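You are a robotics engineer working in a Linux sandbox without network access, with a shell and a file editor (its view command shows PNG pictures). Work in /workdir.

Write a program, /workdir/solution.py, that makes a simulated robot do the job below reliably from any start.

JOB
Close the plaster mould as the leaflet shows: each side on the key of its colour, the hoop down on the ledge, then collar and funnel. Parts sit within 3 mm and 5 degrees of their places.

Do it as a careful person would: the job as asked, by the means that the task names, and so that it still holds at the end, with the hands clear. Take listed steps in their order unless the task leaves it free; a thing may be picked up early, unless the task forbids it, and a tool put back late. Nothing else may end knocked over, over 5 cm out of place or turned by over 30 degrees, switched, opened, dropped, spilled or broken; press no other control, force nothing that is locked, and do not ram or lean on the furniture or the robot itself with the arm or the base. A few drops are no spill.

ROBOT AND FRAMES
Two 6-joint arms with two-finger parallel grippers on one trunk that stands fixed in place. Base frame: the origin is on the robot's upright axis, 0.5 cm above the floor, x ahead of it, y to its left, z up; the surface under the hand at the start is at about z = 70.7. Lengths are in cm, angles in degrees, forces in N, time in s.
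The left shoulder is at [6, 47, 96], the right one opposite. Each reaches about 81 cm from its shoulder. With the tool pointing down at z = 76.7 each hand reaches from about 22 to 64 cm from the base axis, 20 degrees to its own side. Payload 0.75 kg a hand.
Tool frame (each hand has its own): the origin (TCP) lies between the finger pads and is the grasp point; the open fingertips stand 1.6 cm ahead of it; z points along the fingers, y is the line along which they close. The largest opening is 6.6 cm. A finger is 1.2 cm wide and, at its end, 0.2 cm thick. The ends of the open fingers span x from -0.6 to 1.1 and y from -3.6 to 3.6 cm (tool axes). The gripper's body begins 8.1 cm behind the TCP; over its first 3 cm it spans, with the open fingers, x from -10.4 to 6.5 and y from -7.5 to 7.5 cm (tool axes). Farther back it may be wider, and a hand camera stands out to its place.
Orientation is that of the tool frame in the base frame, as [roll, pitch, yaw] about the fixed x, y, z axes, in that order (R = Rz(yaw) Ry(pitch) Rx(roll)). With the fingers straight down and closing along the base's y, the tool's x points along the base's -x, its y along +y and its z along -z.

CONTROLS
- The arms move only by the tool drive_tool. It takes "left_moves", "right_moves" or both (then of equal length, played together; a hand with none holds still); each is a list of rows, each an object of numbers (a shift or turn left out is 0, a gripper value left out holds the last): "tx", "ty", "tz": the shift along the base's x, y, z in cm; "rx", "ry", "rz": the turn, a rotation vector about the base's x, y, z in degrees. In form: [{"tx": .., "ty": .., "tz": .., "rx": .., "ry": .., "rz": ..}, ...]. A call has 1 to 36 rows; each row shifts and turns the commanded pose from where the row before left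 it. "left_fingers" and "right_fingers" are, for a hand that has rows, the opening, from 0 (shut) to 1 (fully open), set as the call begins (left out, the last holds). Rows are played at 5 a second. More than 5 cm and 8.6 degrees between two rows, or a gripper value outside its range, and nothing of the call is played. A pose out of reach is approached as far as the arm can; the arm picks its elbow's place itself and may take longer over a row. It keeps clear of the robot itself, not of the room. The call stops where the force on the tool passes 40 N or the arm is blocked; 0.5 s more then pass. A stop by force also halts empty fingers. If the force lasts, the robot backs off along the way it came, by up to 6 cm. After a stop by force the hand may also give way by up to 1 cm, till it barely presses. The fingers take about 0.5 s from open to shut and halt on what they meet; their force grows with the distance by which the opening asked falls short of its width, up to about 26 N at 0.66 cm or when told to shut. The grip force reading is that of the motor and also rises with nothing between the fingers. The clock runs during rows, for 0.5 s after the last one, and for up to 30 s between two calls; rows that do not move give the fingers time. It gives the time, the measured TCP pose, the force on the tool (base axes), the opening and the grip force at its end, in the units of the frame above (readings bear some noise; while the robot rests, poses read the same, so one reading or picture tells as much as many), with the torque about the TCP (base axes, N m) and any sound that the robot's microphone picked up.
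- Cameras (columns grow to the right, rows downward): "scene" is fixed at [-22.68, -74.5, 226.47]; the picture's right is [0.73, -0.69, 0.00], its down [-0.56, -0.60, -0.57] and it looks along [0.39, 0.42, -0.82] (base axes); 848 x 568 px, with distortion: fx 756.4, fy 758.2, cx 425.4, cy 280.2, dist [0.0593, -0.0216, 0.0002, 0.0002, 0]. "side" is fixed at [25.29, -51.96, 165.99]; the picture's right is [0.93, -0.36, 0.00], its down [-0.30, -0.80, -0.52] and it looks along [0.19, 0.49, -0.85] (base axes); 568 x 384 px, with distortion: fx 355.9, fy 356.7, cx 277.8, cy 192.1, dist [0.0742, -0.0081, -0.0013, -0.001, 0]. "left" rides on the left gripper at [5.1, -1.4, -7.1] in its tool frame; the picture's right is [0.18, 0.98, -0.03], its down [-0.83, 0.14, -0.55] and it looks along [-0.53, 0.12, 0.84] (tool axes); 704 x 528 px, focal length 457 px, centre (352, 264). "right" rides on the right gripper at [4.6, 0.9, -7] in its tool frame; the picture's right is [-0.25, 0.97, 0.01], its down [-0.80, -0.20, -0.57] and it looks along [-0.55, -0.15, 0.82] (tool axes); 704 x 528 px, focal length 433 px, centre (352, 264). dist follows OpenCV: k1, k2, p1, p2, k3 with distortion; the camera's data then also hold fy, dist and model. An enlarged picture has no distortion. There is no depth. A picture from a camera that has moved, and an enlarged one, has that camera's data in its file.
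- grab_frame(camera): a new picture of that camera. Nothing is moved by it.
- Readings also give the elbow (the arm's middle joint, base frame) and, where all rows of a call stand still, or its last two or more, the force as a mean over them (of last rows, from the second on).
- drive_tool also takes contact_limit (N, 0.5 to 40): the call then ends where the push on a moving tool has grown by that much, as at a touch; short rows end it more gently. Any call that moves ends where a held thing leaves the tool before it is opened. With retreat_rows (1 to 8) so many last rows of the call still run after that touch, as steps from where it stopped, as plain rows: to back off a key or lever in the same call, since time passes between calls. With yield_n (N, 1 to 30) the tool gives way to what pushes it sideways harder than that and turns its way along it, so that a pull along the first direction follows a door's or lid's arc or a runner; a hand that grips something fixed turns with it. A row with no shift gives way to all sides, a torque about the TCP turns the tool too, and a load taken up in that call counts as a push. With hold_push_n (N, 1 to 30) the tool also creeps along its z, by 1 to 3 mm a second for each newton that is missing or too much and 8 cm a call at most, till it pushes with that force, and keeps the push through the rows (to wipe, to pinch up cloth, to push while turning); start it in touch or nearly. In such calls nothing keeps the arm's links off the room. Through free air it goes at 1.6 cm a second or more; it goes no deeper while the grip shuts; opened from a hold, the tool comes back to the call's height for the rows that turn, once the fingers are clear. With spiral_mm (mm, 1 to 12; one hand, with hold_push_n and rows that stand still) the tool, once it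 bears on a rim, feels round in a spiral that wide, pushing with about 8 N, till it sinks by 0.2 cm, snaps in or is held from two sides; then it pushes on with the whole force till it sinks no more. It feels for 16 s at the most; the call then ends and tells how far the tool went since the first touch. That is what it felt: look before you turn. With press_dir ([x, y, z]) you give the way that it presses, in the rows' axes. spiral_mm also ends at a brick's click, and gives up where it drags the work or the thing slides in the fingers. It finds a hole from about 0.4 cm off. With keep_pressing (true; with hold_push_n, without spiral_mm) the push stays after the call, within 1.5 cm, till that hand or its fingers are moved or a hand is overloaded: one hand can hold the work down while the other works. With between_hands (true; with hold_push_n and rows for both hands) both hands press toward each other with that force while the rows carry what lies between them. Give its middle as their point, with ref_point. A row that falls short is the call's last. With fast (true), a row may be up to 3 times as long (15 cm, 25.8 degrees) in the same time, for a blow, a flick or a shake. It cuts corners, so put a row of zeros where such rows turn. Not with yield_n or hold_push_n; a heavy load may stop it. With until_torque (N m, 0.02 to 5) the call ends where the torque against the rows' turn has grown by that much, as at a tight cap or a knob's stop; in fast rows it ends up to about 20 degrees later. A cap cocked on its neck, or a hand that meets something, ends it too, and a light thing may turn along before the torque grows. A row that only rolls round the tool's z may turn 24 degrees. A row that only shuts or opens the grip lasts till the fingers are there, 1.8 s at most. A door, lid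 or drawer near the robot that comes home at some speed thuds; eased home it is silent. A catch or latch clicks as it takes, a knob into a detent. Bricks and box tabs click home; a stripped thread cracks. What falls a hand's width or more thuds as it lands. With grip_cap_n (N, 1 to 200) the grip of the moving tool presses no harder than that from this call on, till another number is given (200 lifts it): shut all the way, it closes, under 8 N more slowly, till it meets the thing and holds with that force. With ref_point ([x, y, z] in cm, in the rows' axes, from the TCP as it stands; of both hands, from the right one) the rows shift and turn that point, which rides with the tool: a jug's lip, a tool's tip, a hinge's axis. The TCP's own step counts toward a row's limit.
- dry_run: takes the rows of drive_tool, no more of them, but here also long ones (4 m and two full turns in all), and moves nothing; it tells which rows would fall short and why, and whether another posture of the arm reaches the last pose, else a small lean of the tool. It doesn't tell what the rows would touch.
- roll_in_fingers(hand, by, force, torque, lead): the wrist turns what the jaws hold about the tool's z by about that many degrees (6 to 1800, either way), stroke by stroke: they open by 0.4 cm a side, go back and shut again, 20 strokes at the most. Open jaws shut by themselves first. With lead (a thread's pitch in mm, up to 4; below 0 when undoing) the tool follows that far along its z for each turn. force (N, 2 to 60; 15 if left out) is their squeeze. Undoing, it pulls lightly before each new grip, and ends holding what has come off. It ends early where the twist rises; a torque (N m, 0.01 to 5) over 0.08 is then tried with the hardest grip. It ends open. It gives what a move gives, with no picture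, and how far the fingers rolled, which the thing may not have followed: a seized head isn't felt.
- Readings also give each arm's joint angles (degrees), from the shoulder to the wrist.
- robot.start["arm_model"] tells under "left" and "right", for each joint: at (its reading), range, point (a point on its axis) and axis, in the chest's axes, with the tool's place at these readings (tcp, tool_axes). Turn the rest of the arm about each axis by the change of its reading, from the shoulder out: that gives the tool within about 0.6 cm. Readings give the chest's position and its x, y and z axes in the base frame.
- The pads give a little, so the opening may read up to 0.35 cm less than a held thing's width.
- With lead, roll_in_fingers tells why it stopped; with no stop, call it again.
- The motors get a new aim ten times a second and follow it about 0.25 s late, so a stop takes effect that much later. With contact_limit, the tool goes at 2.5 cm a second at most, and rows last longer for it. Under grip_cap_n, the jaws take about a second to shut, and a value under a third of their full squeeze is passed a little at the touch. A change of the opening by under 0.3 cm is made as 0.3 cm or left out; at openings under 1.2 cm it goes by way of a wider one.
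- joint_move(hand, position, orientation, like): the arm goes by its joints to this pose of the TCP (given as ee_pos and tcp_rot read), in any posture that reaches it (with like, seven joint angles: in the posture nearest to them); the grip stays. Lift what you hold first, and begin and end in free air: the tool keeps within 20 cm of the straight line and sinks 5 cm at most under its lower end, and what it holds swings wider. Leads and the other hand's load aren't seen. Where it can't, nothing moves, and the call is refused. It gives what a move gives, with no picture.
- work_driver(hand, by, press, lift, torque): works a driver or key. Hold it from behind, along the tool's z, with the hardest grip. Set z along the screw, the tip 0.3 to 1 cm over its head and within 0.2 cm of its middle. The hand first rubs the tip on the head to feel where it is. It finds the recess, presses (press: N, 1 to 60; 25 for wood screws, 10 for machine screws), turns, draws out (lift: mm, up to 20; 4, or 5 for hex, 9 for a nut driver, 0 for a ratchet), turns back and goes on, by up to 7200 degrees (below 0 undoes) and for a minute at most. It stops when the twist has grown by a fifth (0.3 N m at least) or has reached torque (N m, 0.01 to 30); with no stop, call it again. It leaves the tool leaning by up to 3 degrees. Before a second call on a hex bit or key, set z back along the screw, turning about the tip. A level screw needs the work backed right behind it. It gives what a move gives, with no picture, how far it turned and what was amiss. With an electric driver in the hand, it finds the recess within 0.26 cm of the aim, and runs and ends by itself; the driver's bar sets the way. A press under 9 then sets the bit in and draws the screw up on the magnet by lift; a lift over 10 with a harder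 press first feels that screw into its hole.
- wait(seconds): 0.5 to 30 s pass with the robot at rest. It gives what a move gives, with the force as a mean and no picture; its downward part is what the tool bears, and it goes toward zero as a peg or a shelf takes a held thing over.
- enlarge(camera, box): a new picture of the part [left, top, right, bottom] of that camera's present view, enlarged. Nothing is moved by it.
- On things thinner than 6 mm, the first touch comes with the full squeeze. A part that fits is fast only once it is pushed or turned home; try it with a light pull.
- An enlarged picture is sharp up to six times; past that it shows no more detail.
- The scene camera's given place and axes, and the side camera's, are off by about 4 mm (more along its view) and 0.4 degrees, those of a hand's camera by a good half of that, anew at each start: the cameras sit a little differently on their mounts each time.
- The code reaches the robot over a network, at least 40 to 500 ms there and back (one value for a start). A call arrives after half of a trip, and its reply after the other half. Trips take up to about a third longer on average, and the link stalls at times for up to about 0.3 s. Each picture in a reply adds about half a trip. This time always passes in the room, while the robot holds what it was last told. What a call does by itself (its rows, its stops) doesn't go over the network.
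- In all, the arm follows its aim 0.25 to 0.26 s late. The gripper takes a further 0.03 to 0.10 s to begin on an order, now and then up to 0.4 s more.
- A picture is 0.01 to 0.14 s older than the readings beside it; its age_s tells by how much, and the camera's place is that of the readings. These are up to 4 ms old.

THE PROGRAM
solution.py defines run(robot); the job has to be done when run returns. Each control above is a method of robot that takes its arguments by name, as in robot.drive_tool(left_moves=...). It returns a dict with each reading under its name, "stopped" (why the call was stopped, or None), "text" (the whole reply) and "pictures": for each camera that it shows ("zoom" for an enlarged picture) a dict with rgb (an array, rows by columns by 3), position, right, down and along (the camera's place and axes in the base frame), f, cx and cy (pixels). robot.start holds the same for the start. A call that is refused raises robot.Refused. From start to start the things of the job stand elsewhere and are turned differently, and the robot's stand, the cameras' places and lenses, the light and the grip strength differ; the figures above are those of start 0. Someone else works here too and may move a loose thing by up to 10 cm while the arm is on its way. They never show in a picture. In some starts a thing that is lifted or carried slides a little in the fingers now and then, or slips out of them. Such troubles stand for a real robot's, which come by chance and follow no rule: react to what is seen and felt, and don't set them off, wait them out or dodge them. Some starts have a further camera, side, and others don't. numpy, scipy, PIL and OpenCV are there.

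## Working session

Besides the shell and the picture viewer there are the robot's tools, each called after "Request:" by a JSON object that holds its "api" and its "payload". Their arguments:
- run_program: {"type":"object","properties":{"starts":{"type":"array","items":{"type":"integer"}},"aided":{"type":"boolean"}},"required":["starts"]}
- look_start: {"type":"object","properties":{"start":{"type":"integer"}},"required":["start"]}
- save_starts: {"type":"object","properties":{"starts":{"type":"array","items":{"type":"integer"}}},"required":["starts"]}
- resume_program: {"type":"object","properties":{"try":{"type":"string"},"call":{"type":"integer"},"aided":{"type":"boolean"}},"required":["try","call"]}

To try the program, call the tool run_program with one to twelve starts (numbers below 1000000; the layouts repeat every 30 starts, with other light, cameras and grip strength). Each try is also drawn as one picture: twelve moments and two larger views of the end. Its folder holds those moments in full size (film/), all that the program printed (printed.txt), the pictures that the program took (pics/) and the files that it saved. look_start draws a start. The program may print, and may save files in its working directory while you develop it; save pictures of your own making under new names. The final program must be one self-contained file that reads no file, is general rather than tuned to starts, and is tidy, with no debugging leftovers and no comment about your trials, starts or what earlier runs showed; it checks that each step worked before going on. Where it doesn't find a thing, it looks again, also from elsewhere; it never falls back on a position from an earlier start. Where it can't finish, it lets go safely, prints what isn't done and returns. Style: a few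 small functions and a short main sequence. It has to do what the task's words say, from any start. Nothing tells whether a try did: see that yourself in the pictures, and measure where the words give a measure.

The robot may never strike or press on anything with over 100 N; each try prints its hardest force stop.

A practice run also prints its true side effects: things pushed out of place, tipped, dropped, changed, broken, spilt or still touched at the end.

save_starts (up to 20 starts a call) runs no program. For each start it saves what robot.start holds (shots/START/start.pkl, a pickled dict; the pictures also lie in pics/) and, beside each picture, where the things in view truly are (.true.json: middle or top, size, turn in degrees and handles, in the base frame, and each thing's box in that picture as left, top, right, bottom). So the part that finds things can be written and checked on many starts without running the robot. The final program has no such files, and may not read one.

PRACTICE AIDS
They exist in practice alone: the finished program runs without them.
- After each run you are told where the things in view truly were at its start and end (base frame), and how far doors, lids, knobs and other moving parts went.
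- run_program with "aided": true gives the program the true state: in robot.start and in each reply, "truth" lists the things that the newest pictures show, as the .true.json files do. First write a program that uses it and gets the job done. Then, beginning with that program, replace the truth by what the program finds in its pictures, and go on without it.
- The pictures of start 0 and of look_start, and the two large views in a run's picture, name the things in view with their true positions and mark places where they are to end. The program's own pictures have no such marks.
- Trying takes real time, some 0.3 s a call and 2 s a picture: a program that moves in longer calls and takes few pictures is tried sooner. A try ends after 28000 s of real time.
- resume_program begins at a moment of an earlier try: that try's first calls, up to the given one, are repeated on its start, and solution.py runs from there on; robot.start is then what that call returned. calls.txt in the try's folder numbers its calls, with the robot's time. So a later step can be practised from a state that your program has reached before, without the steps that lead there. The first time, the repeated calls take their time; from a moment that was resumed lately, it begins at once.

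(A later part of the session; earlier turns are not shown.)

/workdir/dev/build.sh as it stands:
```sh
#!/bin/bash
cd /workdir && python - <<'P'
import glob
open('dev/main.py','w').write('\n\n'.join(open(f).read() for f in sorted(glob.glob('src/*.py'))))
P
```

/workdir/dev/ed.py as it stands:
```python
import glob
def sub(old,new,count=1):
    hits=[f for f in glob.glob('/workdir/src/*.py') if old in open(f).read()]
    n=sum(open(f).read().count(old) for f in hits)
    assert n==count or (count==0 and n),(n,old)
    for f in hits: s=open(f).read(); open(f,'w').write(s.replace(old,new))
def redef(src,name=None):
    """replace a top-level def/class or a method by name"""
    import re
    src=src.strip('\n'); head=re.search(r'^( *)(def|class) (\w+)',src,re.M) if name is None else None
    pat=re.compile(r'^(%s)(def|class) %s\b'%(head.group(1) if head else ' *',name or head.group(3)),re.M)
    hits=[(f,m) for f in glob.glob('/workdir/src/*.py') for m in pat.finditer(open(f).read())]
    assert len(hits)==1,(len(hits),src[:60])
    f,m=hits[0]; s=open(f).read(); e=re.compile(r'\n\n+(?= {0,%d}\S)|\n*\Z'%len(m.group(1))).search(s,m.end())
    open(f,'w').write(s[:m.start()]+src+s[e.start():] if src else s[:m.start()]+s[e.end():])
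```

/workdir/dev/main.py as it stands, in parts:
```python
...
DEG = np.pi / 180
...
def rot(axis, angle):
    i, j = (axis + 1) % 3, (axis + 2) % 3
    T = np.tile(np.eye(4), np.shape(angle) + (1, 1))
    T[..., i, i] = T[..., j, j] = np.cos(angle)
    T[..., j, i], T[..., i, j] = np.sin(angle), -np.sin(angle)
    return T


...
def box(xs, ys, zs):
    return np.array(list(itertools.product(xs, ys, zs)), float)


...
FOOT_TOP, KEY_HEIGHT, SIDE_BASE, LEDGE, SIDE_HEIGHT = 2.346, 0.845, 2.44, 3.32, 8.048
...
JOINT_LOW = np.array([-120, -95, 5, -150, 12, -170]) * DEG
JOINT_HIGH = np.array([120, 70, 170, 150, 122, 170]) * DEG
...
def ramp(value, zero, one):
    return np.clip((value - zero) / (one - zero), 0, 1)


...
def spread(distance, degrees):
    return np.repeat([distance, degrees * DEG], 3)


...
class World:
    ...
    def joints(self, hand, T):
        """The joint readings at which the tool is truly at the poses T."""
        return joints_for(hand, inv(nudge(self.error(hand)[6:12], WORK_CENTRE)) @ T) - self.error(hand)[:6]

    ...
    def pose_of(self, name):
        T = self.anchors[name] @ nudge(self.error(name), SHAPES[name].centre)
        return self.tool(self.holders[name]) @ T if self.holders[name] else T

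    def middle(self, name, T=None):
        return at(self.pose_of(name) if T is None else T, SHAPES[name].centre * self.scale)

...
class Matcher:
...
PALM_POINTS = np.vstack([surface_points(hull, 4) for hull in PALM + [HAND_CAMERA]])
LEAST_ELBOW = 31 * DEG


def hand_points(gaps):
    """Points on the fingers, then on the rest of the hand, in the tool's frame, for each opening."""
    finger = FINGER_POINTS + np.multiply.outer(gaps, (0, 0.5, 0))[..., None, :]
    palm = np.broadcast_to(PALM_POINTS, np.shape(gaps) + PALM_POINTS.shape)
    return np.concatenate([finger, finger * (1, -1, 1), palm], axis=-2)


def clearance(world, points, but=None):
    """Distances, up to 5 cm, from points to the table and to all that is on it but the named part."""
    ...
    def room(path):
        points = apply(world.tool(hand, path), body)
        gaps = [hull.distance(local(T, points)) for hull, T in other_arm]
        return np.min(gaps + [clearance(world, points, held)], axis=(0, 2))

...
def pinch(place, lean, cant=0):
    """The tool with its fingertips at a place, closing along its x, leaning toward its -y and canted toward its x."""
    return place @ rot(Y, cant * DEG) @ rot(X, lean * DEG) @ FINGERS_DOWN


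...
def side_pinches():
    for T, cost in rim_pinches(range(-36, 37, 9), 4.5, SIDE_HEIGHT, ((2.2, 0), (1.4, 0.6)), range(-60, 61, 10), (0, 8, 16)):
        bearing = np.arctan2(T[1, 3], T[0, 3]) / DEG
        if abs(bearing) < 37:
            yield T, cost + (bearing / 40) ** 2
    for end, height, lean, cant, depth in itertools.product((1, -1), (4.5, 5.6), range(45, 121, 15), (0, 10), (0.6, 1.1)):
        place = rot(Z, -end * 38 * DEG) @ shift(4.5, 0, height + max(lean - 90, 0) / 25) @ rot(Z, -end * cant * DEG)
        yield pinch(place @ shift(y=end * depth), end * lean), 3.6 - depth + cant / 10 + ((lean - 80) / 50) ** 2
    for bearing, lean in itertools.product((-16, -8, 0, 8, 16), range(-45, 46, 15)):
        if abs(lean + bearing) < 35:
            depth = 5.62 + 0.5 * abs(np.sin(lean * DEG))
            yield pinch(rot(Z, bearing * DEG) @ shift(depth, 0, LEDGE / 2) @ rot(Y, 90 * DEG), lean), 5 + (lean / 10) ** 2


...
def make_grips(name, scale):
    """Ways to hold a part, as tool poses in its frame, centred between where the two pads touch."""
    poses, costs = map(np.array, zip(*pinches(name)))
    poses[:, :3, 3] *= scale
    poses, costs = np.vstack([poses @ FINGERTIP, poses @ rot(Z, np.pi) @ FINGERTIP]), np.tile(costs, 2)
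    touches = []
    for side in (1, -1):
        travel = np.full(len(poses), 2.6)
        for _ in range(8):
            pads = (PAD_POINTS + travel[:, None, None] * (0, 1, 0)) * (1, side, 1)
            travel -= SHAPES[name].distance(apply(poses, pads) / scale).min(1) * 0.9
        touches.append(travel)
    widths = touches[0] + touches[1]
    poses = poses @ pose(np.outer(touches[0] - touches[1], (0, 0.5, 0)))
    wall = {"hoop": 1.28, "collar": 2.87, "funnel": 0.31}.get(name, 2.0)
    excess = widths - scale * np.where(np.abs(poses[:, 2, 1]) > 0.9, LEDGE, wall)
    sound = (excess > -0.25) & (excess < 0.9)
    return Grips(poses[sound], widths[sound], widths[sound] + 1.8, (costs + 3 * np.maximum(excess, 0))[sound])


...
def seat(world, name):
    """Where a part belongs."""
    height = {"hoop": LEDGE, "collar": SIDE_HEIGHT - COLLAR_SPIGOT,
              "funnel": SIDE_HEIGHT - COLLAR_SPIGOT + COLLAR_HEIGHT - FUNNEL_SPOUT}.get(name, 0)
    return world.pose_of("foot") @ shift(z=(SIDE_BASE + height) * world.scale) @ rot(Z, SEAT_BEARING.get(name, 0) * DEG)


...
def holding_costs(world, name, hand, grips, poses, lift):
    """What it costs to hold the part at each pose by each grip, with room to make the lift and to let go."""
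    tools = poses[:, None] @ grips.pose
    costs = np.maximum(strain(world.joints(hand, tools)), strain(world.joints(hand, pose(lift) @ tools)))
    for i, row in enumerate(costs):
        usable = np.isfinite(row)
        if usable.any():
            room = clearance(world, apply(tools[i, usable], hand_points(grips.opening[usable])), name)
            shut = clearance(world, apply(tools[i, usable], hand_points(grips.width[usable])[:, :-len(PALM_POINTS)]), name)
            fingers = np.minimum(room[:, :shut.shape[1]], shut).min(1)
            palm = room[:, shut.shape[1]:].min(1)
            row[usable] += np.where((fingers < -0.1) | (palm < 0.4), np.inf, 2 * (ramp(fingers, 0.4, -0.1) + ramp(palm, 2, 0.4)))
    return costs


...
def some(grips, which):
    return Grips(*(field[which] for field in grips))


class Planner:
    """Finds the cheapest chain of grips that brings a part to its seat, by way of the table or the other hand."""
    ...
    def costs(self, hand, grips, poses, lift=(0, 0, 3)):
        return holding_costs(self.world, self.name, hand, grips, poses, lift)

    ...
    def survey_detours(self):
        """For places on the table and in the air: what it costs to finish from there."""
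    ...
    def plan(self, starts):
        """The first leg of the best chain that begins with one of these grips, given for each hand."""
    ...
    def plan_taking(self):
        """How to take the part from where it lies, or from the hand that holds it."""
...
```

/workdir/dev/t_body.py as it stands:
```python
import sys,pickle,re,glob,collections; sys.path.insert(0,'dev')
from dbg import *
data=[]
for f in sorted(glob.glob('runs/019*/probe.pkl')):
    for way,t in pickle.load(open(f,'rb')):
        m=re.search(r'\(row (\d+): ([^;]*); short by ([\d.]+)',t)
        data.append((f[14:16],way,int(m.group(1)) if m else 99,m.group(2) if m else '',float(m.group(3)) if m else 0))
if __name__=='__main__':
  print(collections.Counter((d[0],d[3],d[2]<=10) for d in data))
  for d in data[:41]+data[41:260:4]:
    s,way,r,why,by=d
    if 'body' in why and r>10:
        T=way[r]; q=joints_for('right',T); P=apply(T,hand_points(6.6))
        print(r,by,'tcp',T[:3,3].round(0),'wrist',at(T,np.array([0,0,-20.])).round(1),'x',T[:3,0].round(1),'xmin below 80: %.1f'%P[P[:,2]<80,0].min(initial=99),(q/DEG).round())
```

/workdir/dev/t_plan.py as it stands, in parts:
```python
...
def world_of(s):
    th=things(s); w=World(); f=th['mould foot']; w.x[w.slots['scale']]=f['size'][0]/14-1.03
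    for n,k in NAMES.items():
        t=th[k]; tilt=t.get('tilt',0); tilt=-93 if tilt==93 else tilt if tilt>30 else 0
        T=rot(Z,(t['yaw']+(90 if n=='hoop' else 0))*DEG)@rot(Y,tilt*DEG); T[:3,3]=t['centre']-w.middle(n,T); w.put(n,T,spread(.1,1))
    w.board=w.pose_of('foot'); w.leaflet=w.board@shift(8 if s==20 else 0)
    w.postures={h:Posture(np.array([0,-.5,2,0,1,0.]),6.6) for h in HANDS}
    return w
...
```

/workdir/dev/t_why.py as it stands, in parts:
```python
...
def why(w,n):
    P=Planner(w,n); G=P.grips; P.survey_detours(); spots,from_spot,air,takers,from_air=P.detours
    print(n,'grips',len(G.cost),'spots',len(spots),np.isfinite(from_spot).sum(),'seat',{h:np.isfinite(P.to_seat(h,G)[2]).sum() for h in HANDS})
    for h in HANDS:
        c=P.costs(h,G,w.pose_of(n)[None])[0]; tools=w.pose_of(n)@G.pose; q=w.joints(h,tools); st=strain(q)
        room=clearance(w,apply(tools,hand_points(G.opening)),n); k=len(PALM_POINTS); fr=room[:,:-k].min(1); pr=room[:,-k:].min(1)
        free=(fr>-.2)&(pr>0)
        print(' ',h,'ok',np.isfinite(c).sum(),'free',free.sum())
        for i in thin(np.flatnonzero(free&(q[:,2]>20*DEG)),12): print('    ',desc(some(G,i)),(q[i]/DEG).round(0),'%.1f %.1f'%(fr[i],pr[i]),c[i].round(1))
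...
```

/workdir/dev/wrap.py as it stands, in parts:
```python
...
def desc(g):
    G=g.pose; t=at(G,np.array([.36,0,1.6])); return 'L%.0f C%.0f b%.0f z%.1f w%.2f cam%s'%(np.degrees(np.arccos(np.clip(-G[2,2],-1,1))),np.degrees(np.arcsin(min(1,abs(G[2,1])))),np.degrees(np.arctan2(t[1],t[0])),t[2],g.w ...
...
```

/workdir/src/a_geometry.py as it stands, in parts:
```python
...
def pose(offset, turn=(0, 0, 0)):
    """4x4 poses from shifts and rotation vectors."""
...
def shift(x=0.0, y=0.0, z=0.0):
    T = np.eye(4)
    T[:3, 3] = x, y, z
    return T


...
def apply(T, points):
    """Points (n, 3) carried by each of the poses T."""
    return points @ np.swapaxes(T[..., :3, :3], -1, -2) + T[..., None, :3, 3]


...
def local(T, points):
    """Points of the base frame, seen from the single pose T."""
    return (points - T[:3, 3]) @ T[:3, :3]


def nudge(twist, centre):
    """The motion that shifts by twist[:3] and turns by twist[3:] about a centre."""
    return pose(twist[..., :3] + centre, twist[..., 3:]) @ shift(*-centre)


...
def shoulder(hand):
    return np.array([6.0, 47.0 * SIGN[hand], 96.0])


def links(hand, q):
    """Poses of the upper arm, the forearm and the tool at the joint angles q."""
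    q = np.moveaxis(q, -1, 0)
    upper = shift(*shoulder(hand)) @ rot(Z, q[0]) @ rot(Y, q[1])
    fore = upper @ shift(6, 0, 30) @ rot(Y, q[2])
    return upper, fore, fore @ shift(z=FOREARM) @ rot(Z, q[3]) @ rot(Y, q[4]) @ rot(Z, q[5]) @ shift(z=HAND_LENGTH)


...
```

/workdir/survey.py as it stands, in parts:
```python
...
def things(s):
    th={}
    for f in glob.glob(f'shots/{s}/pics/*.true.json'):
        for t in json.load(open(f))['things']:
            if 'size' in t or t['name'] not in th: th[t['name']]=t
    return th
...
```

```bash
cd /workdir && export OMP_NUM_THREADS=1 OPENBLAS_NUM_THREADS=1; cat survey.py | head -20; python - <<'P'
import sys; sys.path.insert(0,'dev')
from t_why import *
for s in range(30):
    th=things(s); w=world_of(s)
    print(s, local(w.board,np.array(th['leaflet']['centre'])).round(1) if 'leaflet' in th else None, [ (k,local(w.board,np.array(v['centre'])).round(0)) for k,v in th.items() if k not in NAMES.values() and k not in('leaflet','grey project board') and 'drawer' not in k])
w,n=pickle.load(open('runs/017_start50/dbg/089_plan.pkl','rb'))
print(local(w.board,w.leaflet[:3,3]), local(w.board,w.middle(n)))
why(w,n)
P
cat runs/017_start50/log.txt | cut -c1-150 | head -50
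```

```text
import json,glob,pickle,os,sys
import numpy as np
def things(s):
    th={}
    for f in glob.glob(f'shots/{s}/pics/*.true.json'):
        for t in json.load(open(f))['things']:
            if 'size' in t or t['name'] not in th: th[t['name']]=t
    return th
if __name__=='__main__':
  for s in sorted(int(x) for x in os.listdir('shots')):
    th=things(s)
    st=pickle.load(open(f'shots/{s}/start.pkl','rb'))
    f=th.get('mould foot',{})
    out=f"{s:2d} foot {f.get('centre')} {f.get('size',[0])[0]} {f.get('yaw')} | "
    for n,t in sorted(th.items()):
        if n in('mould foot','grey project board'): continue
        nm=n.split('-')[0] if 'striped' in n else n.split()[-1]
        c=t.get('centre',t.get('top'))
        out+=f"{nm[:4]} {c[0]:.0f},{c[1]:.0f}"+(f" T{t['tilt']}" if t.get('tilt') else '')+('' if 'size' in t else '?')+'; '
    print(out)
0 None []
1 None []
2 None []
3 None []
4 None []
5 None []
6 None []
7 None []
8 None []
9 None []
10 [-4.5 25.7 12.2] []
11 None []
12 None []
13 [-1.6 24.3 12.2] []
14 [12.4 24.8 12.2] []
15 None []
16 None []
17 None []
18 [ 5.2 22.4 12.2] []
19 None []
20 None []
21 None []
22 [ 5.5 25.4 12.2] []
23 [-3.7 24.5 12.2] []
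24 None []
25 [11.3 24.2 12.3] []
26 None []
27 [ 4.3 24.  12.2] []
28 None []
29 None []
[ 9.  0. -0.] [-24.44  20.74   0.83]
green grips 2158 spots 72 72 seat {'left': np.int64(501), 'right': np.int64(577)}
  left ok 0 free 6
  right ok 0 free 6
[12 10s] recheck missing ['red', 'blue', 'green', 'black', 'hoop', 'collar', 'funnel']
[12 10s] survey  red:0.11/0/-0 blue:0.09/0/-0 gree:0.18/-0/0 blac:0.09/0/-0 hoop:0.14/0/-0 coll:0.09/0/0 funn:0.11/-0/0 foot:0.55/0/-0
[12 10s] PLAN red right seat 1.0 L20 C0 b3 z5.9 w2.24 cam-
[18 41s]  look red lescri 0.86/2.2 chg (0.00 -0.02 -0.01|-0.2 -0.0 0.2)  red:0.14/0/-0
[22 44s]  look red lescri 0.85/2.3 chg (0.00 -0.01 0.01|0.0 -0.0 0.0)  red:0.14/0/-0
[24 48s]  grip 2.07 33.1
[28 50s]  look red lescri 0.77/1.9 chg (-0.08 0.04 0.02|0.0 0.3 0.7)  red:0.09/0/-0
[28 50s] PLAN red right seat 0.0 L20 C0 b1 z5.7 w2.27 cam-
[32 55s]  look red lescri 0.80/2.1 chg (0.05 0.12 -0.44|4.4 -1.2 -0.8) seat (2.25 -0.11 1.91|3.9 -1.3 -0.5)  red:0.06/-0/-1
[37 59s]  look red lescri 0.72/1.5 chg (-0.14 -0.02 0.09|-0.1 0.3 0.3) seat (-0.03 -0.06 1.15|-0.5 0.1 0.3)  red:0.05/-0/-1
[41 62s]  look red lescri 0.71/1.4 chg (-0.01 0.03 0.04|0.0 0.1 0.0) seat (0.04 0.03 1.20|-0.2 0.1 0.2)  red:0.06/0/0
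[45 65s]  look red lescri 0.69/1.3 chg (0.13 -0.02 0.00|-0.2 -0.1 0.2) seat (0.07 0.03 0.01|-0.1 0.2 -0.1)  red:0.05/0/-0
[50 70s]  look red lescri 0.80/1.6 chg (0.01 -0.00 -0.01|0.1 -0.1 -0.1) seat (0.08 0.03 -0.01|0.0 0.0 -0.2)  red:0.04/0/-0
[50 70s] PLAN blue left seat 1.1 L30 C0 b23 z5.9 w2.11 cam+
[57 83s]  look blue rilesi 0.80/1.6 chg (-0.00 -0.04 -0.01|-0.1 -0.0 0.1)  blue:0.10/0/-0
[61 86s]  look blue rilesi 0.79/1.6 chg (-0.00 0.00 -0.00|0.1 -0.0 0.0)  blue:0.10/0/-0
[63 90s]  grip 2.07 33.3
[66 92s]  look blue rile 0.67/1.2 chg (0.06 -0.07 0.00|0.2 0.7 1.2)  blue:0.08/0/0
[66 92s] PLAN blue left seat 0.0 L30 C0 b23 z5.9 w2.27 cam+
[71 104s]  look blue risile 0.77/2.1 chg (0.03 0.05 -0.17|-3.2 -1.1 0.1) seat (1.67 0.14 2.13|-3.0 -0.7 -0.0)  blue:0.16/-0/-0
[76 108s]  look blue riscle 0.74/1.5 chg (0.02 -0.04 0.03|0.1 -0.1 0.2) seat (0.15 -0.04 1.30|0.4 0.0 0.4)  blue:0.07/0/0
[80 111s]  look blue riscle 0.67/1.3 chg (-0.00 -0.06 0.10|-0.0 -0.1 0.0) seat (0.13 -0.08 0.01|0.2 -0.1 0.4)  blue:0.12/0/0
[84 114s]  look blue riscle 0.68/1.3 chg (-0.02 0.04 -0.04|0.1 0.1 -0.1) seat (0.08 -0.09 0.03|-0.3 -0.0 0.2)  blue:0.07/0/0
[89 119s]  look blue riscle 0.78/1.7 chg (0.00 -0.03 -0.02|0.4 0.1 0.3) seat (0.09 -0.12 0.00|0.0 0.0 0.5)  blue:0.08/0/-1
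[89 119s] SETBACK plan no grip brings the green part to its place
[113 157s] recheck missing []
[113 157s] survey  red:0.05/0/-1 blue:0.05/0/-1 gree:0.21/-0/0 blac:0.08/0/-0 hoop:0.16/0/-1 coll:0.12/0/0 funn:0.16/-0/0 foot:0.48/0/-0
[113 157s] SETBACK plan no grip brings the green part to its place
[135 195s] recheck missing []
[135 195s] survey  red:0.05/0/-1 blue:0.06/0/-1 gree:0.23/-0/0 blac:0.10/0/-0 hoop:0.19/0/-1 coll:0.13/0/0 funn:0.17/-0/0 foot:0.48/0/-0
[135 195s] SETBACK plan no grip brings the green part to its place
[157 232s] recheck missing []
[157 232s] survey  red:0.06/0/-1 blue:0.05/0/-1 gree:0.23/-0/0 blac:0.09/0/-0 hoop:0.19/0/-1 coll:0.12/0/0 funn:0.17/-0/0 foot:0.48/0/-0
[157 232s] SETBACK plan no grip brings the green part to its place
[179 270s] recheck missing []
[179 270s] survey  red:0.05/0/-0 blue:0.06/0/-1 gree:0.22/-0/0 blac:0.10/0/-0 hoop:0.17/0/-1 coll:0.11/0/0 funn:0.16/-0/0 foot:0.47/0/-0
[179 270s] SETBACK plan no grip brings the green part to its place
[201 308s] recheck missing []
[201 308s] survey  red:0.06/0/-1 blue:0.06/0/-1 gree:0.23/-0/0 blac:0.10/0/-0 hoop:0.19/0/-1 coll:0.12/0/0 funn:0.16/-0/0 foot:0.47/0/-0
[201 308s] SETBACK plan no grip brings the green part to its place
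[223 347s] recheck missing []
[223 347s] survey  red:0.06/0/-0 blue:0.05/0/-1 gree:0.22/-0/0 blac:0.09/0/-0 hoop:0.18/0/-1 coll:0.11/0/0 funn:0.16/-0/0 foot:0.47/0/-0
[223 347s] SETBACK plan no grip brings the green part to its place
[245 384s] recheck missing []
[245 384s] survey  red:0.06/0/-0 blue:0.05/0/-1 gree:0.21/-0/0 blac:0.09/0/-0 hoop:0.17/0/-1 coll:0.10/0/0 funn:0.15/-0/0 foot:0.47/0/-0
[245 384s] SETBACK plan no grip brings the green part to its place
[247 404s] END red(0.04 0.09 0.02|-0.1 -0.1 -0.0) blue(0.11 -0.06 -0.00|-0.1 0.2 0.4) green(-1.46 -31.94 -5.85|104.1 56.8 -96.7) black(-14.74 -4.74 -2
```

View /workdir/runs/017_start50/film.png

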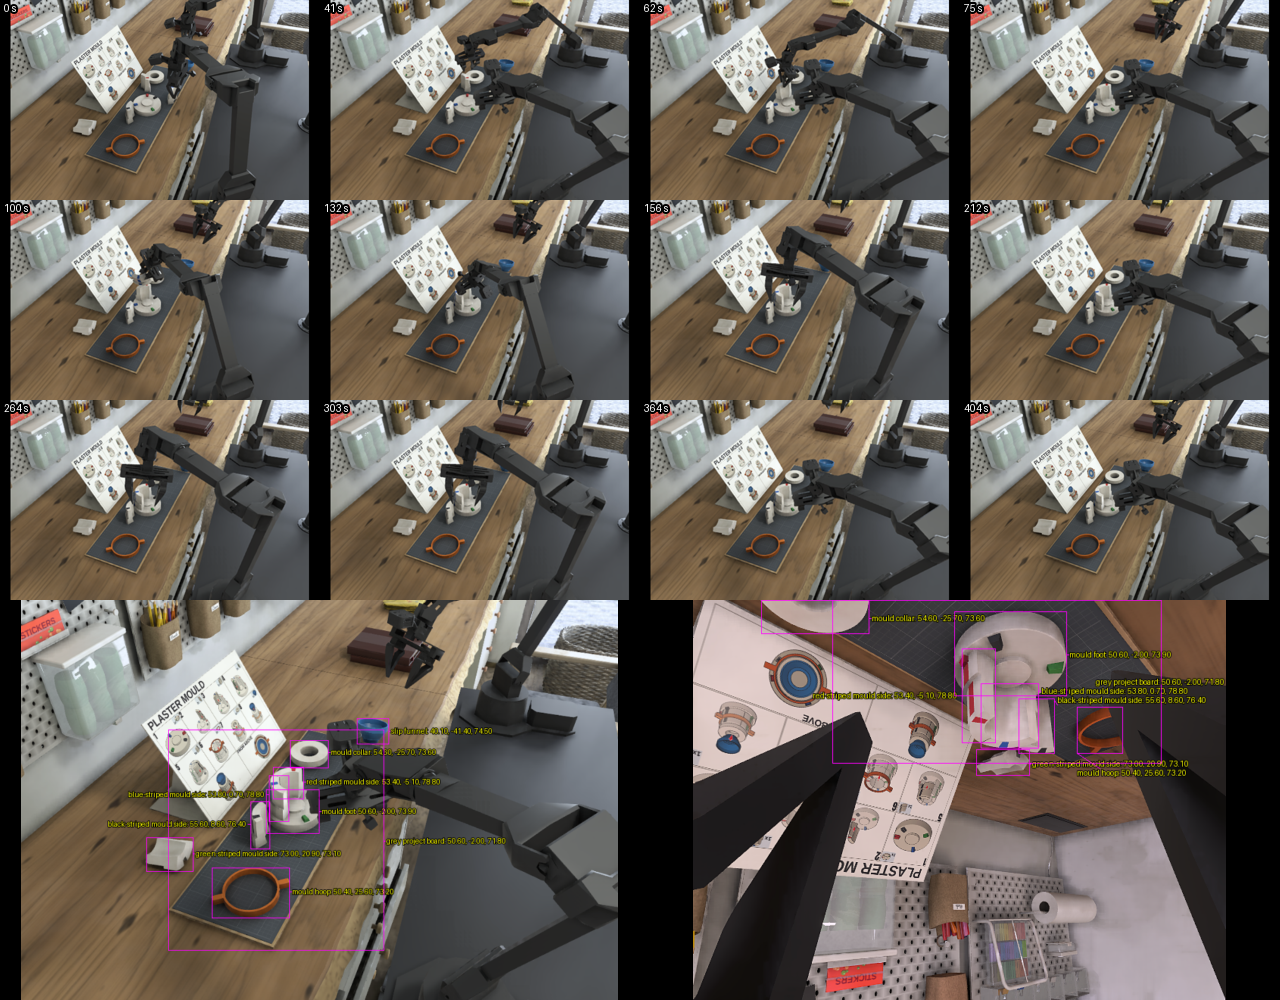

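```bash
cd /workdir && export OMP_NUM_THREADS=1 OPENBLAS_NUM_THREADS=1; python - <<'P'
import sys; sys.path.insert(0,'dev')
from t_why import *
w,n=pickle.load(open('runs/017_start50/dbg/089_plan.pkl','rb'))
for w in (w,world_of(20)):
    print(w.scale,w.pose_of(n), clearance(w,apply(w.pose_of(n),SHAPES[n].skin*w.scale),n).min())
    G=make_grips('side',round(w.scale,2)); e=(G.cost>2.4)&(np.abs(np.arctan2(G.pose[:,1,3],G.pose[:,0,3]))>38*DEG)&(G.pose[:,2,3]<7)&(np.abs(G.pose[:,2,1])<.1)
    tools=w.pose_of(n)@G.pose; q=w.joints('left',tools); room=clearance(w,apply(tools,hand_points(G.opening)),n); k=len(PALM_POINTS); fr=room[:,:-k].min(1); pr=room[:,-k:].min(1)
    e=(pr>-1)&(fr>-.8)
    for i in sorted(np.flatnonzero(e),key=lambda i:-q[i,2])[:14]: print('    ',desc(some(G,i)),(q[i]/DEG).round(0),'%.1f %.1f'%(fr[i],pr[i]),tools[i,:3,2],G.cost[i].round(1))
P
```

```text
1.0111563833447952 [[-0.14 -0.02  0.99 69.5 ]
 [-0.13  0.99 -0.   20.94]
 [-0.98 -0.13 -0.14 77.3 ]
 [ 0.    0.    0.    1.  ]] -0.0686363304251072
     L75/C0/w2.4 [ -5.  87.  11. -55. 102.  -2.] -0.2 0.1 [-0.34 -0.73 -0.59] 5.1
     L75/C0/w2.6 [ -5.  87.  11. -55. 102.  -2.] -0.5 -0.1 [-0.34 -0.73 -0.59] 5.3
     L90/C0/w2.2 [ -3.  89.  11. -64.  87.   2.] -0.2 -0.7 [-0.07 -0.86 -0.5 ] 3.6
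     L90/C0/w2.3 [ -3.  89.  11. -64.  87.   2.] -0.4 -0.9 [-0.07 -0.86 -0.5 ] 3.3
     L90/C0/w2.3 [ -4.  86.  11. -54.  87.  -2.] -0.1 1.2 [-0.09 -0.76 -0.65] 5.0
     L90/C0/w2.6 [ -5.  86.  11. -54.  87.  -2.] -0.4 1.0 [-0.09 -0.76 -0.65] 5.2
     L105/C0/w2.2 [ -4.  89.  11. -64.  71.   2.] -0.2 -0.1 [ 0.19 -0.83 -0.52] 3.7
     L105/C0/w2.3 [ -4.  89.  11. -64.  71.   2.] -0.5 -0.3 [ 0.19 -0.83 -0.52] 3.6
     L105/C0/w2.4 [ -5.  87.  11. -53.  72.  -3.] -0.1 1.8 [ 0.17 -0.73 -0.66] 5.4
     L105/C0/w2.7 [ -6.  87.  11. -53.  71.  -3.] -0.4 1.6 [ 0.17 -0.73 -0.66] 5.6
     L120/C0/w2.1 [ -6.  90.  11. -65.  54.   2.] -0.4 -0.6 [ 0.43 -0.75 -0.51] 4.0
     L120/C0/w2.3 [ -6.  90.  11. -65.  53.   2.] -0.6 -0.7 [ 0.43 -0.75 -0.51] 4.1
     L120/C0/w2.4 [ -7.  88.  11. -52.  54.  -4.] -0.3 1.2 [ 0.42 -0.66 -0.63] 5.7
     L120/C0/w2.7 [ -8.  88.  11. -52.  54.  -4.] -0.6 1.0 [ 0.42 -0.66 -0.63] 6.3
1.0071428571428571 [[ 0.1   0.71 -0.7  75.44]
 [ 0.1  -0.71 -0.7  23.34]
 [-0.99  0.   -0.14 77.7 ]
 [ 0.    0.    0.    1.  ]] -0.0360875457671892
     L75/C0/w2.1 [-22.  61.  72. 177.   9. 114.] -0.0 -0.6 [ 0.78 -0.3  -0.55] 3.2
     L75/C0/w2.2 [ -21.   61.   70. -177.    8.  108.] 0.1 -0.5 [ 0.78 -0.3  -0.55] 3.4
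     L75/C0/w2.2 [-22.  62.  70. 175.   8. 115.] -0.3 -0.9 [ 0.78 -0.3  -0.55] 3.1
     L75/C0/w2.3 [ -21.   62.   68. -178.    7.  109.] -0.1 -0.7 [ 0.78 -0.3  -0.55] 3.2
     L90/C0/w2.1 [ -17.   62.   66.  -85.   17. -161.] 0.0 -0.2 [ 0.62 -0.5  -0.61] 3.4
     L75/C0/w2.3 [-24.  61.  65.  42.   8.  69.] 0.1 0.4 [ 0.71 -0.21 -0.67] 4.9
     L75/C0/w2.3 [ -23.   61.   65.   38.    8. -106.] 0.1 1.3 [ 0.71 -0.21 -0.67] 4.9
     L90/C0/w2.1 [-16.  63.  65. -82.  18.  17.] 0.1 0.1 [ 0.62 -0.5  -0.61] 3.4
     L60/C0/w2.4 [ -29.   64.   65.   90.   23. -161.] 0.0 0.1 [ 0.82  0.   -0.57] 5.2
     L90/C0/w2.2 [ -17.   63.   64.  -83.   17. -164.] -0.2 -0.5 [ 0.62 -0.5  -0.61] 3.1
     L90/C0/w2.2 [ -16.   63.   64.  -81.   18. -165.] 0.2 -0.1 [ 0.62 -0.5  -0.61] 3.6
     L75/C0/w2.4 [-23.  62.  64.  34.   9.  78.] 0.2 0.6 [ 0.71 -0.21 -0.67] 5.1
     L60/C0/w2.4 [ -27.   64.   63.   88.   23. -159.] 0.3 0.2 [ 0.82  0.   -0.57] 5.3
     L75/C0/w2.6 [-24.  62.  63.  39.   9.  72.] -0.3 0.2 [ 0.71 -0.21 -0.67] 5.3
```

```bash
cd /workdir && grep -h -E "TEXT|STOPPED" runs/01[67]*/log.txt | cut -c1-260 | awk 'NR%4==1' | head -24; grep -c . runs/017_start49/calls.txt; sed -n 60,64p runs/017_start49/calls.txt | cut -c1-300
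```

```text
[22 50s] STOPPED drive_tool stopped in row 6 (right hand): the held thing left the tool; the commanded pose is now the measured one
[89 145s] TEXT left hand out of reach, approached as far as the arm can: row 3 (row 3: the arm would meet the robot's body; short by 0.9 cm and 4.0 degrees)
[93 150s] TEXT left hand out of reach, approached as far as the arm can: row 1 (row 1: joint 6 at its end (1 is at the shoulder); short by 0.4 cm and 3.0 degrees)
[97 155s] TEXT heard: thud
[303 459s] TEXT right hand out of reach, approached as far as the arm can: row 13 (row 13: the arm would meet the robot's body; short by 0.5 cm and 1.0 degrees)
[340 520s] TEXT right hand out of reach, approached as far as the arm can: row 15 (row 15: the arm would meet the robot's body; short by 1.4 cm and 4.0 degrees)
[349 549s] TEXT right hand out of reach, approached as far as the arm can: row 25 (row 25: the arm would meet the robot's body; short by 0.3 cm and 1.0 degrees)
[38 77s] TEXT right hand out of reach, approached as far as the arm can: row 3 (row 3: the arm would meet the robot's body; short by 0.7 cm and 0.0 degrees)
[178 302s] TEXT right hand out of reach, approached as far as the arm can: row 7 (row 7: the arm would meet the robot's body; short by 0.3 cm and 1.0 degrees)
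[218 381s] TEXT right hand out of reach, approached as far as the arm can: row 15 (row 15: the arm would meet the robot's body; short by 0.4 cm and 1.0 degrees)
[241 449s] STOPPED drive_tool stopped in row 3 (right hand): the force on the tool passed its limit at 51 N (the readings are from after the stop); the commanded pose is now the measured one
[289 549s] TEXT right hand out of reach, approached as far as the arm can: row 2 (row 2: the arm would meet the robot's body; short by 0.5 cm and 2.0 degrees)
[295 558s] STOPPED drive_tool stopped in row 2 (right hand): the force on the tool passed its limit at 43 N (the readings are from after the stop); the commanded pose is now the measured one
437
60 103.0 s enlarge
61 103.3 s enlarge
62 103.5 s enlarge
63 105.7 s drive_tool
64 107.7 s drive_tool
```

```bash
cd /workdir && grep -n -B12 -A12 "SETBACK" runs/017_start55/log.txt | cut -c1-190 | head -60; tail -12 runs/017_start55/moves.txt | cut -c1-170
```

```text
77-[269 386s]  look collar scleri 0.73/1.4 chg (-0.01 0.09 0.01|0.1 0.0 -0.0) seat (-0.16 -0.06 2.13|-0.2 -0.1 0.0)  coll:0.07/0/0
78-[274 392s]  look collar scleri 0.75/1.5 chg (-0.02 -0.03 0.03|0.0 0.1 -0.5) seat (0.04 -0.02 1.03|-0.2 0.0 0.0)  coll:0.10/0/0
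79-[278 396s]  look collar scleri 0.72/1.4 chg (-0.02 -0.04 -0.08|-0.2 -0.1 0.4) seat (0.07 0.03 0.04|-0.1 -0.2 0.0)  coll:0.05/0/0
80-[283 402s]  look collar scleri 0.81/2.4 chg (0.01 0.02 -0.01|-0.1 0.4 0.5) seat (0.07 0.05 0.03|-0.3 0.2 0.0)  coll:0.05/0/0
81-[283 402s] PLAN funnel right seat 0.5 L20 C0 b-168 z4.4 w0.42 cam+
82-[284 408s] TEXT right hand out of reach, approached as far as the arm can: row 12 (row 12: the arm would meet the robot's body; short by 1.2 cm and 3.0 degrees)
83-[288 409s]  look funnel riscle 0.68/1.7 chg (0.03 -0.03 0.00|-0.0 -0.1 -1.8)  funn:0.16/-0/0
84-[298 439s]  look funnel scsiri 0.78/1.7 chg (0.00 -0.01 0.00|-0.1 -0.1 -0.1)  funn:0.16/-0/0
85-[303 459s] TEXT right hand out of reach, approached as far as the arm can: row 13 (row 13: the arm would meet the robot's body; short by 0.5 cm and 1.0 degrees)
86-[304 462s] TEXT right hand out of reach, approached as far as the arm can: row 12 (row 12: the arm would meet the robot's body; short by 0.4 cm and 1.0 degrees)
87-[306 468s]  grip 0.0 19.6
88-[310 470s]  look funnel scsiri 0.75/1.2 chg (4.89 3.97 -3.84|-20.4 0.3 -14.7)  funn:0.17/-0/0
89:[310 470s] SETBACK look the funnel part isn't in the fingers
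90-[311 475s] TEXT right hand out of reach, approached as far as the arm can: row 9 (row 9: joint 2 at its end (1 is at the shoulder); short by 0.8 cm and 1.0 degrees)
91-[314 475s]  look funnel scsiri 0.08/1.6 chg (0.46 5.77 3.31|-12.9 15.7 -12.3)  funn:4.60/31/0
92:[314 475s] SETBACK look the funnel part isn't where it was expected
93-[316 479s] TEXT right hand out of reach, approached as far as the arm can: row 1 (row 1: joint 2 at its end (1 is at the shoulder); short by 0.6 cm and 1.0 degrees)
94-[338 507s] recheck missing ['funnel']
95-[338 507s] survey  red:0.09/0/0 blue:0.08/0/-1 gree:0.09/0/-0 blac:0.13/0/-1 hoop:0.08/0/-0 coll:0.07/0/0 funn:0.19/-0/0 foot:0.28/1/-1
96-[338 507s] PLAN funnel right seat 0.5 L20 C0 b-57 z4.4 w0.42 cam+
97-[340 520s] TEXT right hand out of reach, approached as far as the arm can: row 15 (row 15: the arm would meet the robot's body; short by 1.4 cm and 4.0 degrees)
98-[344 521s]  look funnel scsiri 0.78/2.3 chg (-0.03 0.07 0.02|0.3 -0.2 -0.7)  funn:0.14/-0/0
99-[345 526s] TEXT right hand out of reach, approached as far as the arm can: row 14 (row 14: the arm would meet the robot's body; short by 0.3 cm and 1.0 degrees)
100-[347 537s] TEXT right hand out of reach, approached as far as the arm can: row 23 (row 23: the arm would meet the robot's body; short by 0.6 cm and 2.0 degrees)
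101-[348 543s] TEXT right hand out of reach, approached as far as the arm can: row 24 (row 24: the arm would meet the robot's body; short by 0.4 cm and 2.0 degrees)
102-[349 549s] TEXT right hand out of reach, approached as far as the arm can: row 25 (row 25: the arm would meet the robot's body; short by 0.3 cm and 1.0 degrees)
103-[354 560s]  look funnel scsiri 0.78/1.8 chg (-0.00 0.01 0.00|0.1 -0.0 -0.5)  funn:0.14/-0/0
104-[362 601s]  grip 0.0 19.7
105-[366 605s]  look funnel scsiri 0.00/2.3 chg (-0.00 0.00 -0.00|0.0 0.0 0.0)  funn:16.14/14/0
106:[366 605s] SETBACK look the funnel part isn't where it was expected
107-[370 610s]  look funnel scsi 0.00/1.8 chg (0.00 -0.00 0.00|0.0 0.0 0.0)  funn:26.05/20/0
108:[370 610s] SETBACK look the funnel part isn't where it was expected
109-[372 614s] TEXT right hand out of reach, approached as far as the arm can: row 2 (row 2: joint 4 at its end (1 is at the shoulder); short by 0.8 cm and 7.0 degrees)
110:[372 614s] SETBACK travel the right arm has no free way
111-[374 617s] TEXT right hand out of reach, approached as far as the arm can: row 2 (row 2: joint 4 at its end (1 is at the shoulder); short by 1.0 cm and 1.0 degrees)
112:[374 617s] SETBACK travel the right arm has no free way
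113-[376 619s] TEXT right hand out of reach, approached as far as the arm can: row 2 (row 2: joint 4 at its end (1 is at the shoulder); short by 0.8 cm and 1.0 degrees)
114:[376 619s] SETBACK travel the right arm has no free way
115-[376 619s] END red(0.17 0.03 -0.12|-0.1 1.3 -0.2) blue(0.11 -0.18 -0.03|0.9 -0.0 0.2) green(-0.03 -0.04 0.13|-0.1 -0.7 0.7) black(0.05 0.15 0.04|-0.9 0.4 0.1) hoop(0.11 0.09 -0.02|-0.7 0
355 r [  64.   28.  149. -104.   39.  133.] miss [ -4.72   3.94   0.76 -27.22 -29.1   46.37] [-1.63  6.27 -8.91] (1.2, False) {} [0.9, -1.5, -1.3]
356 r [  64.   28.  149. -104.   39.  133.] miss [ -4.92   4.04  -2.14 -28.12 -28.2   46.37] [-0.67  8.09 -8.62] (1.2, False) {} [-0.1, -2.1, -2.2]
357 r [  64.   28.  149. -104.   39.  133.] miss [ -3.92   2.84   0.26 -28.32 -27.6   46.97] [-1.22  7.26 -8.03] (1.2, False) {} [-0.1, -2.1, -2.6]
358 r [  64.   28.  149. -104.   39.  133.] miss [ -4.12   3.24  -1.94 -29.22 -26.7   46.87] [-0.41  8.58 -7.88] (1.2, False) {} [0.1, -1.1, -2.6]
359 r [  64.   28.  149. -104.   39.  133.] miss [ -3.22   2.34   0.06 -29.82 -26.1   47.47] [-0.8   7.97 -7.36] (1.2, False) {} [-0.1, -0.6, -2.7]
360 r [  64.   28.  149. -104.   39.  133.] miss [ -3.02   2.34  -1.34 -30.62 -25.3   47.87] [-0.22  9.03 -7.13] (1.2, False) {} [0.0, -1.2, -3.2]
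361 r [  64.   28.  149. -104.   39.  133.] miss [ -2.52   1.34  -0.04 -31.02 -24.6   47.77] [-0.39  8.66 -6.57] (1.2, False) {} [-1.2, -1.1, -3.2]
363 r [ 67.  18. 150. -70.  66.  78.] miss [ 17.84  -7.06  -6.85  31.41 -31.8    7.19] [-6.15  5.51 -9.11] (1.2, False) {} [-0.5, 2.1, -4.9]
367 r [  49.   15.  158. -103.   95.   62.] miss [ 40.12   0.26  -2.34  70.6  -13.28  13.94] [-5.49  0.26 -5.46] (1.2, False) {} [-1.5, 0.2, -1.3]
372 r [  10.   23.  167. -172.  124.   50.] miss [ 1.71  8.4   6.96  3.29 15.3   1.47] [-4.16 -0.43 -1.84] (1.2, False) {} [-1.9, 0.6, -3.5]
374 r [   8.   23.  167. -174.  124.   49.] miss [ 0.35  8.38  8.07  0.89 15.94  0.83] [-4.63 -0.53 -2.11] (1.2, False) {} [-1.9, 0.0, 0.7]
376 r [   9.   22.  166. -174.  122.   49.] miss [ 0.55  7.32  8.32  0.96 15.62  1.  ] [-4.76 -0.48 -1.91] (1.2, False) {} [-2.9, 0.7, 3.7]
```

```bash
cd /workdir && cat > /tmp/t.py <<'P'
import sys; sys.path.insert(0,'dev')
from t_body import *
hit=np.array([shift(z=by)@way[r] for s,way,r,why,by in data if 'body' in why and r>10])
free=np.array([way[-1] for s,way,r,why,by in data if not why])
B=np.array([(0,0,-20.5,4.8),(0,0,-15,4.3),(-1,5.5,-8.5,3.6),(-1,-5.5,-8.5,3.6),(-8,0,-12.3,4.6),(5,0,-8,3),(0,4,-4,3.2),(0,-4,-4,3.2),(0,0,0,4)])
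def room(T):
    x,y,z=np.moveaxis(apply(T,B[:,:3]),-1,0); r=np.hypot(x-6,np.abs(y)-47)
    d=np.min([np.hypot(np.maximum(a,0),np.maximum(b,0)) for a,b in ((x-17.5,z-83.5),(r-10.5,z-89),(r-7.5,z-101))],axis=0)-B[:,3]
    return d.min(-1),d.argmin(-1)
d,i=room(hit); print(np.percentile(d,[0,5,25,50,75,95,99,100]))
for k in range(len(B)): print(B[k],(i==k).sum(),np.percentile(d[i==k],[0,25,50,75,100]) if (i==k).any() else '')
print(np.percentile(room(free)[0],[0,2,5,10,25]))
P
python /tmp/t.py
```

```text
[-3.22 -2.51 -1.6  -0.94 -0.53 -0.02  0.36  0.76]
[  0.    0.  -20.5   4.8] 77 [-2.84 -2.11 -1.6  -1.22  0.76]
[  0.    0.  -15.    4.3] 30 [-0.59 -0.43 -0.26 -0.06  0.09]
[-1.   5.5 -8.5  3.6] 27 [-1.43 -1.08 -0.89 -0.44  0.05]
[-1.  -5.5 -8.5  3.6] 11 [-1.43 -1.23 -1.03 -0.3   0.01]
[ -8.    0.  -12.3   4.6] 121 [-3.22 -1.36 -0.89 -0.66  0.11]
[ 5.  0. -8.  3.] 10 [-1.88 -1.15 -0.87 -0.7   0.13]
[ 0.   4.  -4.   3.2] 9 [-0.84 -0.37 -0.28 -0.19  0.16]
[ 0.  -4.  -4.   3.2] 7 [-0.83 -0.62 -0.42 -0.26  0.05]
[0. 0. 0. 4.] 54 [-3.2  -1.9  -1.57 -0.76  0.72]
[-2.17 -1.67 -1.18 -0.71  0.43]
```

```bash
cd /workdir && export OMP_NUM_THREADS=1 OPENBLAS_NUM_THREADS=1; python - <<'P'
import sys; sys.path.insert(0,'dev')
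from ed import *
sub('''LEAST_ELBOW = 31 * DEG
''','''HAND_BALLS = np.array([(0, 0, -20.5, 4.8), (0, 0, -15, 4.5), (-1, 5.5, -8.5, 3.6), (-1, -5.5, -8.5, 3.6),
                       (-8, 0, -12.3, 4.6), (5, 0, -8, 3), (0, 4, -4, 3.4), (0, -4, -4, 3.4), (0, 0, 0, 4)])
LEAST_ELBOW = 31 * DEG
''')
redef('''
def body_room(hand, q):
    """How far the hand stays from the platform and the pedestals on which the arms stand."""
    x, y, z = np.moveaxis(apply(links(hand, q)[2], HAND_BALLS[:, :3]), -1, 0)
    r = np.hypot(x - shoulder("left")[0], np.abs(y) - shoulder("left")[1])
    beyond = np.maximum([(x - 17.5, z - 83.5), (r - 10.5, z - 89), (r - 7.5, z - 101)], 0)
    return (norm(beyond, axis=1) - HAND_BALLS[:, 3]).min((0, -1))


def strain(hand, q):
    """How awkward postures are; infinite out of reach."""
    slack = np.minimum(q - JOINT_LOW, JOINT_HIGH - q).min(-1) / DEG
    bend = (q[..., 2] - LEAST_ELBOW) / DEG
    reached = (slack > 0) & (bend > 0)
    room = np.zeros(reached.shape)
    room[reached] = body_room(hand, q[reached])
    cost = 2 * ramp(slack, 20, 0) ** 2 + 3 * ramp(bend, 18, 0) ** 2 + 5 * ramp(room, 4, 0.4) ** 2
    return np.where(room < 0.4, np.inf, cost)
''','strain')
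sub('''    costs = np.maximum(strain(world.joints(hand, tools)), strain(world.joints(hand, pose(lift) @ tools)))
''','''    costs = strain(hand, world.joints(hand, tools))
    for moved in (pose(lift) @ tools, tools @ shift(z=-3)):
        usable = np.isfinite(costs)
        costs[usable] = np.maximum(costs[usable], strain(hand, world.joints(hand, moved[usable])))
''')
sub('''    for end, height, lean, cant, depth in itertools.product((1, -1), (4.5, 5.6), range(45, 121, 15), (0, 10), (0.6, 1.1)):
        place = rot(Z, -end * 38 * DEG) @ shift(4.5, 0, height + max(lean - 90, 0) / 25) @ rot(Z, -end * cant * DEG)
        yield pinch(place @ shift(y=end * depth), end * lean), 3.6 - depth + cant / 10 + ((lean - 80) / 50) ** 2
''','''    for end, height, lean, cant, depth in itertools.product((1, -1), (1.5, 4.5, 5.6, 6.7), range(30, 151, 10),
                                                            (0, 8, 16, 24), (0.2, 0.6, 1.1)):
        place = rot(Z, -end * 38 * DEG) @ shift(4.5, 0, height) @ rot(Z, -end * cant * DEG)
        yield pinch(place @ shift(y=end * depth), end * lean), 3.6 - depth + cant / 10 + ((lean - 80) / 50) ** 2
''')
sub('''    wall = {"hoop": 1.28, "collar": 2.87, "funnel": 0.31}.get(name, 2.0)
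''','''    on_skirt = apply(poses, box((0.4,), (0,), (0, 1.6)))[..., 2].max(1) < LEDGE * scale
    wall = {"hoop": 1.28, "collar": 2.87, "funnel": 0.31}.get(name, np.where(on_skirt, 2.95, 2.0))
''')
P
dev/build.sh; sed -i 's/st=strain(q)/st=strain(h,q)/' dev/t_why.py; python - <<'P'
import sys; sys.path.insert(0,'dev')
from t_why import *
for f in ('017_start50/dbg/089',)+tuple(sorted(glob.glob('runs/017_start56/dbg/*plan.pkl')))[0:0]:
    w,n=pickle.load(open(f'runs/{f}_plan.pkl','rb')); t=time.time(); why(w,n); print(time.time()-t)
P
grep PLAN runs/017_start{49,56}/log.txt
```

```text
green grips 3752 spots 72 72 seat {'left': np.int64(501), 'right': np.int64(791)}
  left ok 8 free 290
     L120/C0/w3.3 [ -7.  70.  48. -69.  44.  18.] 0.1 0.5 inf
     L120/C0/w3.8 [ -9.  69.  45. -55.  42.   9.] -0.0 1.8 3.9
     L130/C0/w3.9 [-12.  64.  60. -72.  26.  26.] -0.1 1.1 3.9
     L130/C0/w2.3 [ -9.  76.  38. -69.  34.  15.] -0.1 0.5 inf
     L140/C0/w2.5 [-13.  70.  51. -77.  18.  29.] -0.0 1.0 4.8
     L140/C0/w2.4 [-12.  73.  44. -66.  19.  18.] -0.1 0.8 inf
     L150/C0/w3.5 [-35.  83.  24.  59.  55. -43.] 0.8 0.3 inf
     L110/C0/w3.3 [  -6.   80.   25.  -58.   61. -176.] 0.1 0.7 inf
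     L120/C0/w3.3 [  -8.   69.   51.  -71.   43. -159.] 0.0 0.0 inf
     L130/C0/w3.6 [ -12.   63.   62.  -75.   26. -151.] 0.2 0.4 inf
     L120/C0/w2.7 [ -9.  80.  24. -47.  50. 178.] 0.0 0.9 inf
     L130/C0/w2.7 [-12.  79.  25. -34.  38. 171.] -0.0 1.4 inf
  right ok 0 free 290
11.301175355911255
runs/017_start49/log.txt:[12 11s] PLAN red right seat 2.1 L50 C0 b-19 z5.8 w2.14 cam+
runs/017_start49/log.txt:[28 50s] PLAN red right seat 0.4 L51 C0 b-18 z5.9 w2.22 cam+
runs/017_start49/log.txt:[55 79s] PLAN blue left table 9.7 L75 C0 b-30 z5.6 w2.08 cam-
runs/017_start49/log.txt:[84 136s] PLAN blue left table 5.9 L74 C0 b-41 z5.2 w2.16 cam-
runs/017_start49/log.txt:[98 156s] PLAN blue left seat 3.0 L30 C0 b32 z5.8 w2.09 cam-
runs/017_start56/log.txt:[12 12s] PLAN red right table 7.6 L50 C0 b19 z5.9 w2.18 cam+
runs/017_start56/log.txt:[30 62s] PLAN red right table 4.8 L51 C1 b20 z6.1 w2.27 cam+
runs/017_start56/log.txt:[38 77s] PLAN red right seat 0.8 L20 C0 b-1 z5.9 w2.23 cam-
runs/017_start56/log.txt:[85 148s] PLAN red right seat 0.8 L20 C0 b-1 z5.9 w2.23 cam-
runs/017_start56/log.txt:[108 186s] PLAN red right seat 0.0 L20 C0 b-3 z5.9 w2.24 cam-
runs/017_start56/log.txt:[130 216s] PLAN blue left seat 5.9 L60 C0 b18 z6.7 w2.17 cam+
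runs/017_start56/log.txt:[147 242s] PLAN blue left seat 0.7 L60 C0 b18 z6.7 w2.22 cam+
runs/017_start56/log.txt:[167 276s] PLAN green right seat 5.4 L75 C0 b30 z5.7 w2.10 cam-
runs/017_start56/log.txt:[216 369s] PLAN green right seat 5.4 L75 C0 b30 z5.7 w2.10 cam-
runs/017_start56/log.txt:[263 473s] PLAN green right seat 5.4 L75 C0 b30 z5.7 w2.10 cam-
```

```bash
cd /workdir && export OMP_NUM_THREADS=1 OPENBLAS_NUM_THREADS=1; cat > dev/t_cover.py <<'P'
import sys; sys.path.insert(0,'dev')
from t_why import *
for s in map(int,sys.argv[1:]):
    w=world_of(s); n=next(n for n in ORDER if w.pose_of(n)[2,2]<.8)
    for k in ORDER[:ORDER.index(n)]: w.put(k,seat(w,k),spread(.1,1))
    T=w.pose_of(n); m=w.middle(n); P=Planner(w,n); P.survey_detours(); out=f'{s} {n} {"cradle" if T[2,0]<0 else "arch"} {m[:2].round()}:'; t=time.time()
    for a in (0,43,-43,90,135,180,225,270):
        w.put(n,nudge(np.array([0,0,0,0,0,a*DEG]),m)@T,spread(.1,1))
        try: p=P.plan_taking(); out+=f' {p.cost:.0f}{p.kind[0]}'
        except Setback: out+=' --'
    print(out,'%.0fs'%(time.time()-t),flush=True)
P
(python dev/t_cover.py 1 7 19 20 26 21 &  python dev/t_cover.py 5 14 16 25 29; wait)
```

```text
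1 green cradle [34. 13.]: 11t 12t 11t 11t 10t 6s 9s 12t 2s
5 blue arch [35. -2.]: 13a 13a 13a 13a 13a 13a 13a 13a 11s
7 green cradle [36. 26.]: 10t 10t 12t 13t 11t 14t 14t 11t 3s
19 blue cradle [41.  0.]: 6s 8s 7s 11t 11t 12t 12t 7s 2s
14 blue arch [33.  8.]: 14a 14a 18a 15a 14a 13a 13a 18a 8s
20 green cradle [73. 21.]: 14t 13a 13t 15a 15a 13a 13t 13t 7s
16 red arch [ 46. -12.]: 22a 21a 22a 21a 21a 21a 21a 22a 8s
26 green cradle [38. 11.]: 12t 13t 11s 12t 13t 11t 11t 6s 2s
25 black arch [ 54. -42.]: 13a 13a 13a 13a 13a 13a 13a 13a 8s
21 funnel cradle [ 45. -39.]: 2s 2s 2s 2s 2s 2s 2s 2s 1s
29 black arch [ 37. -11.]: 19a 17a 19a 19a 19a 19a 19a 19a 9s
```

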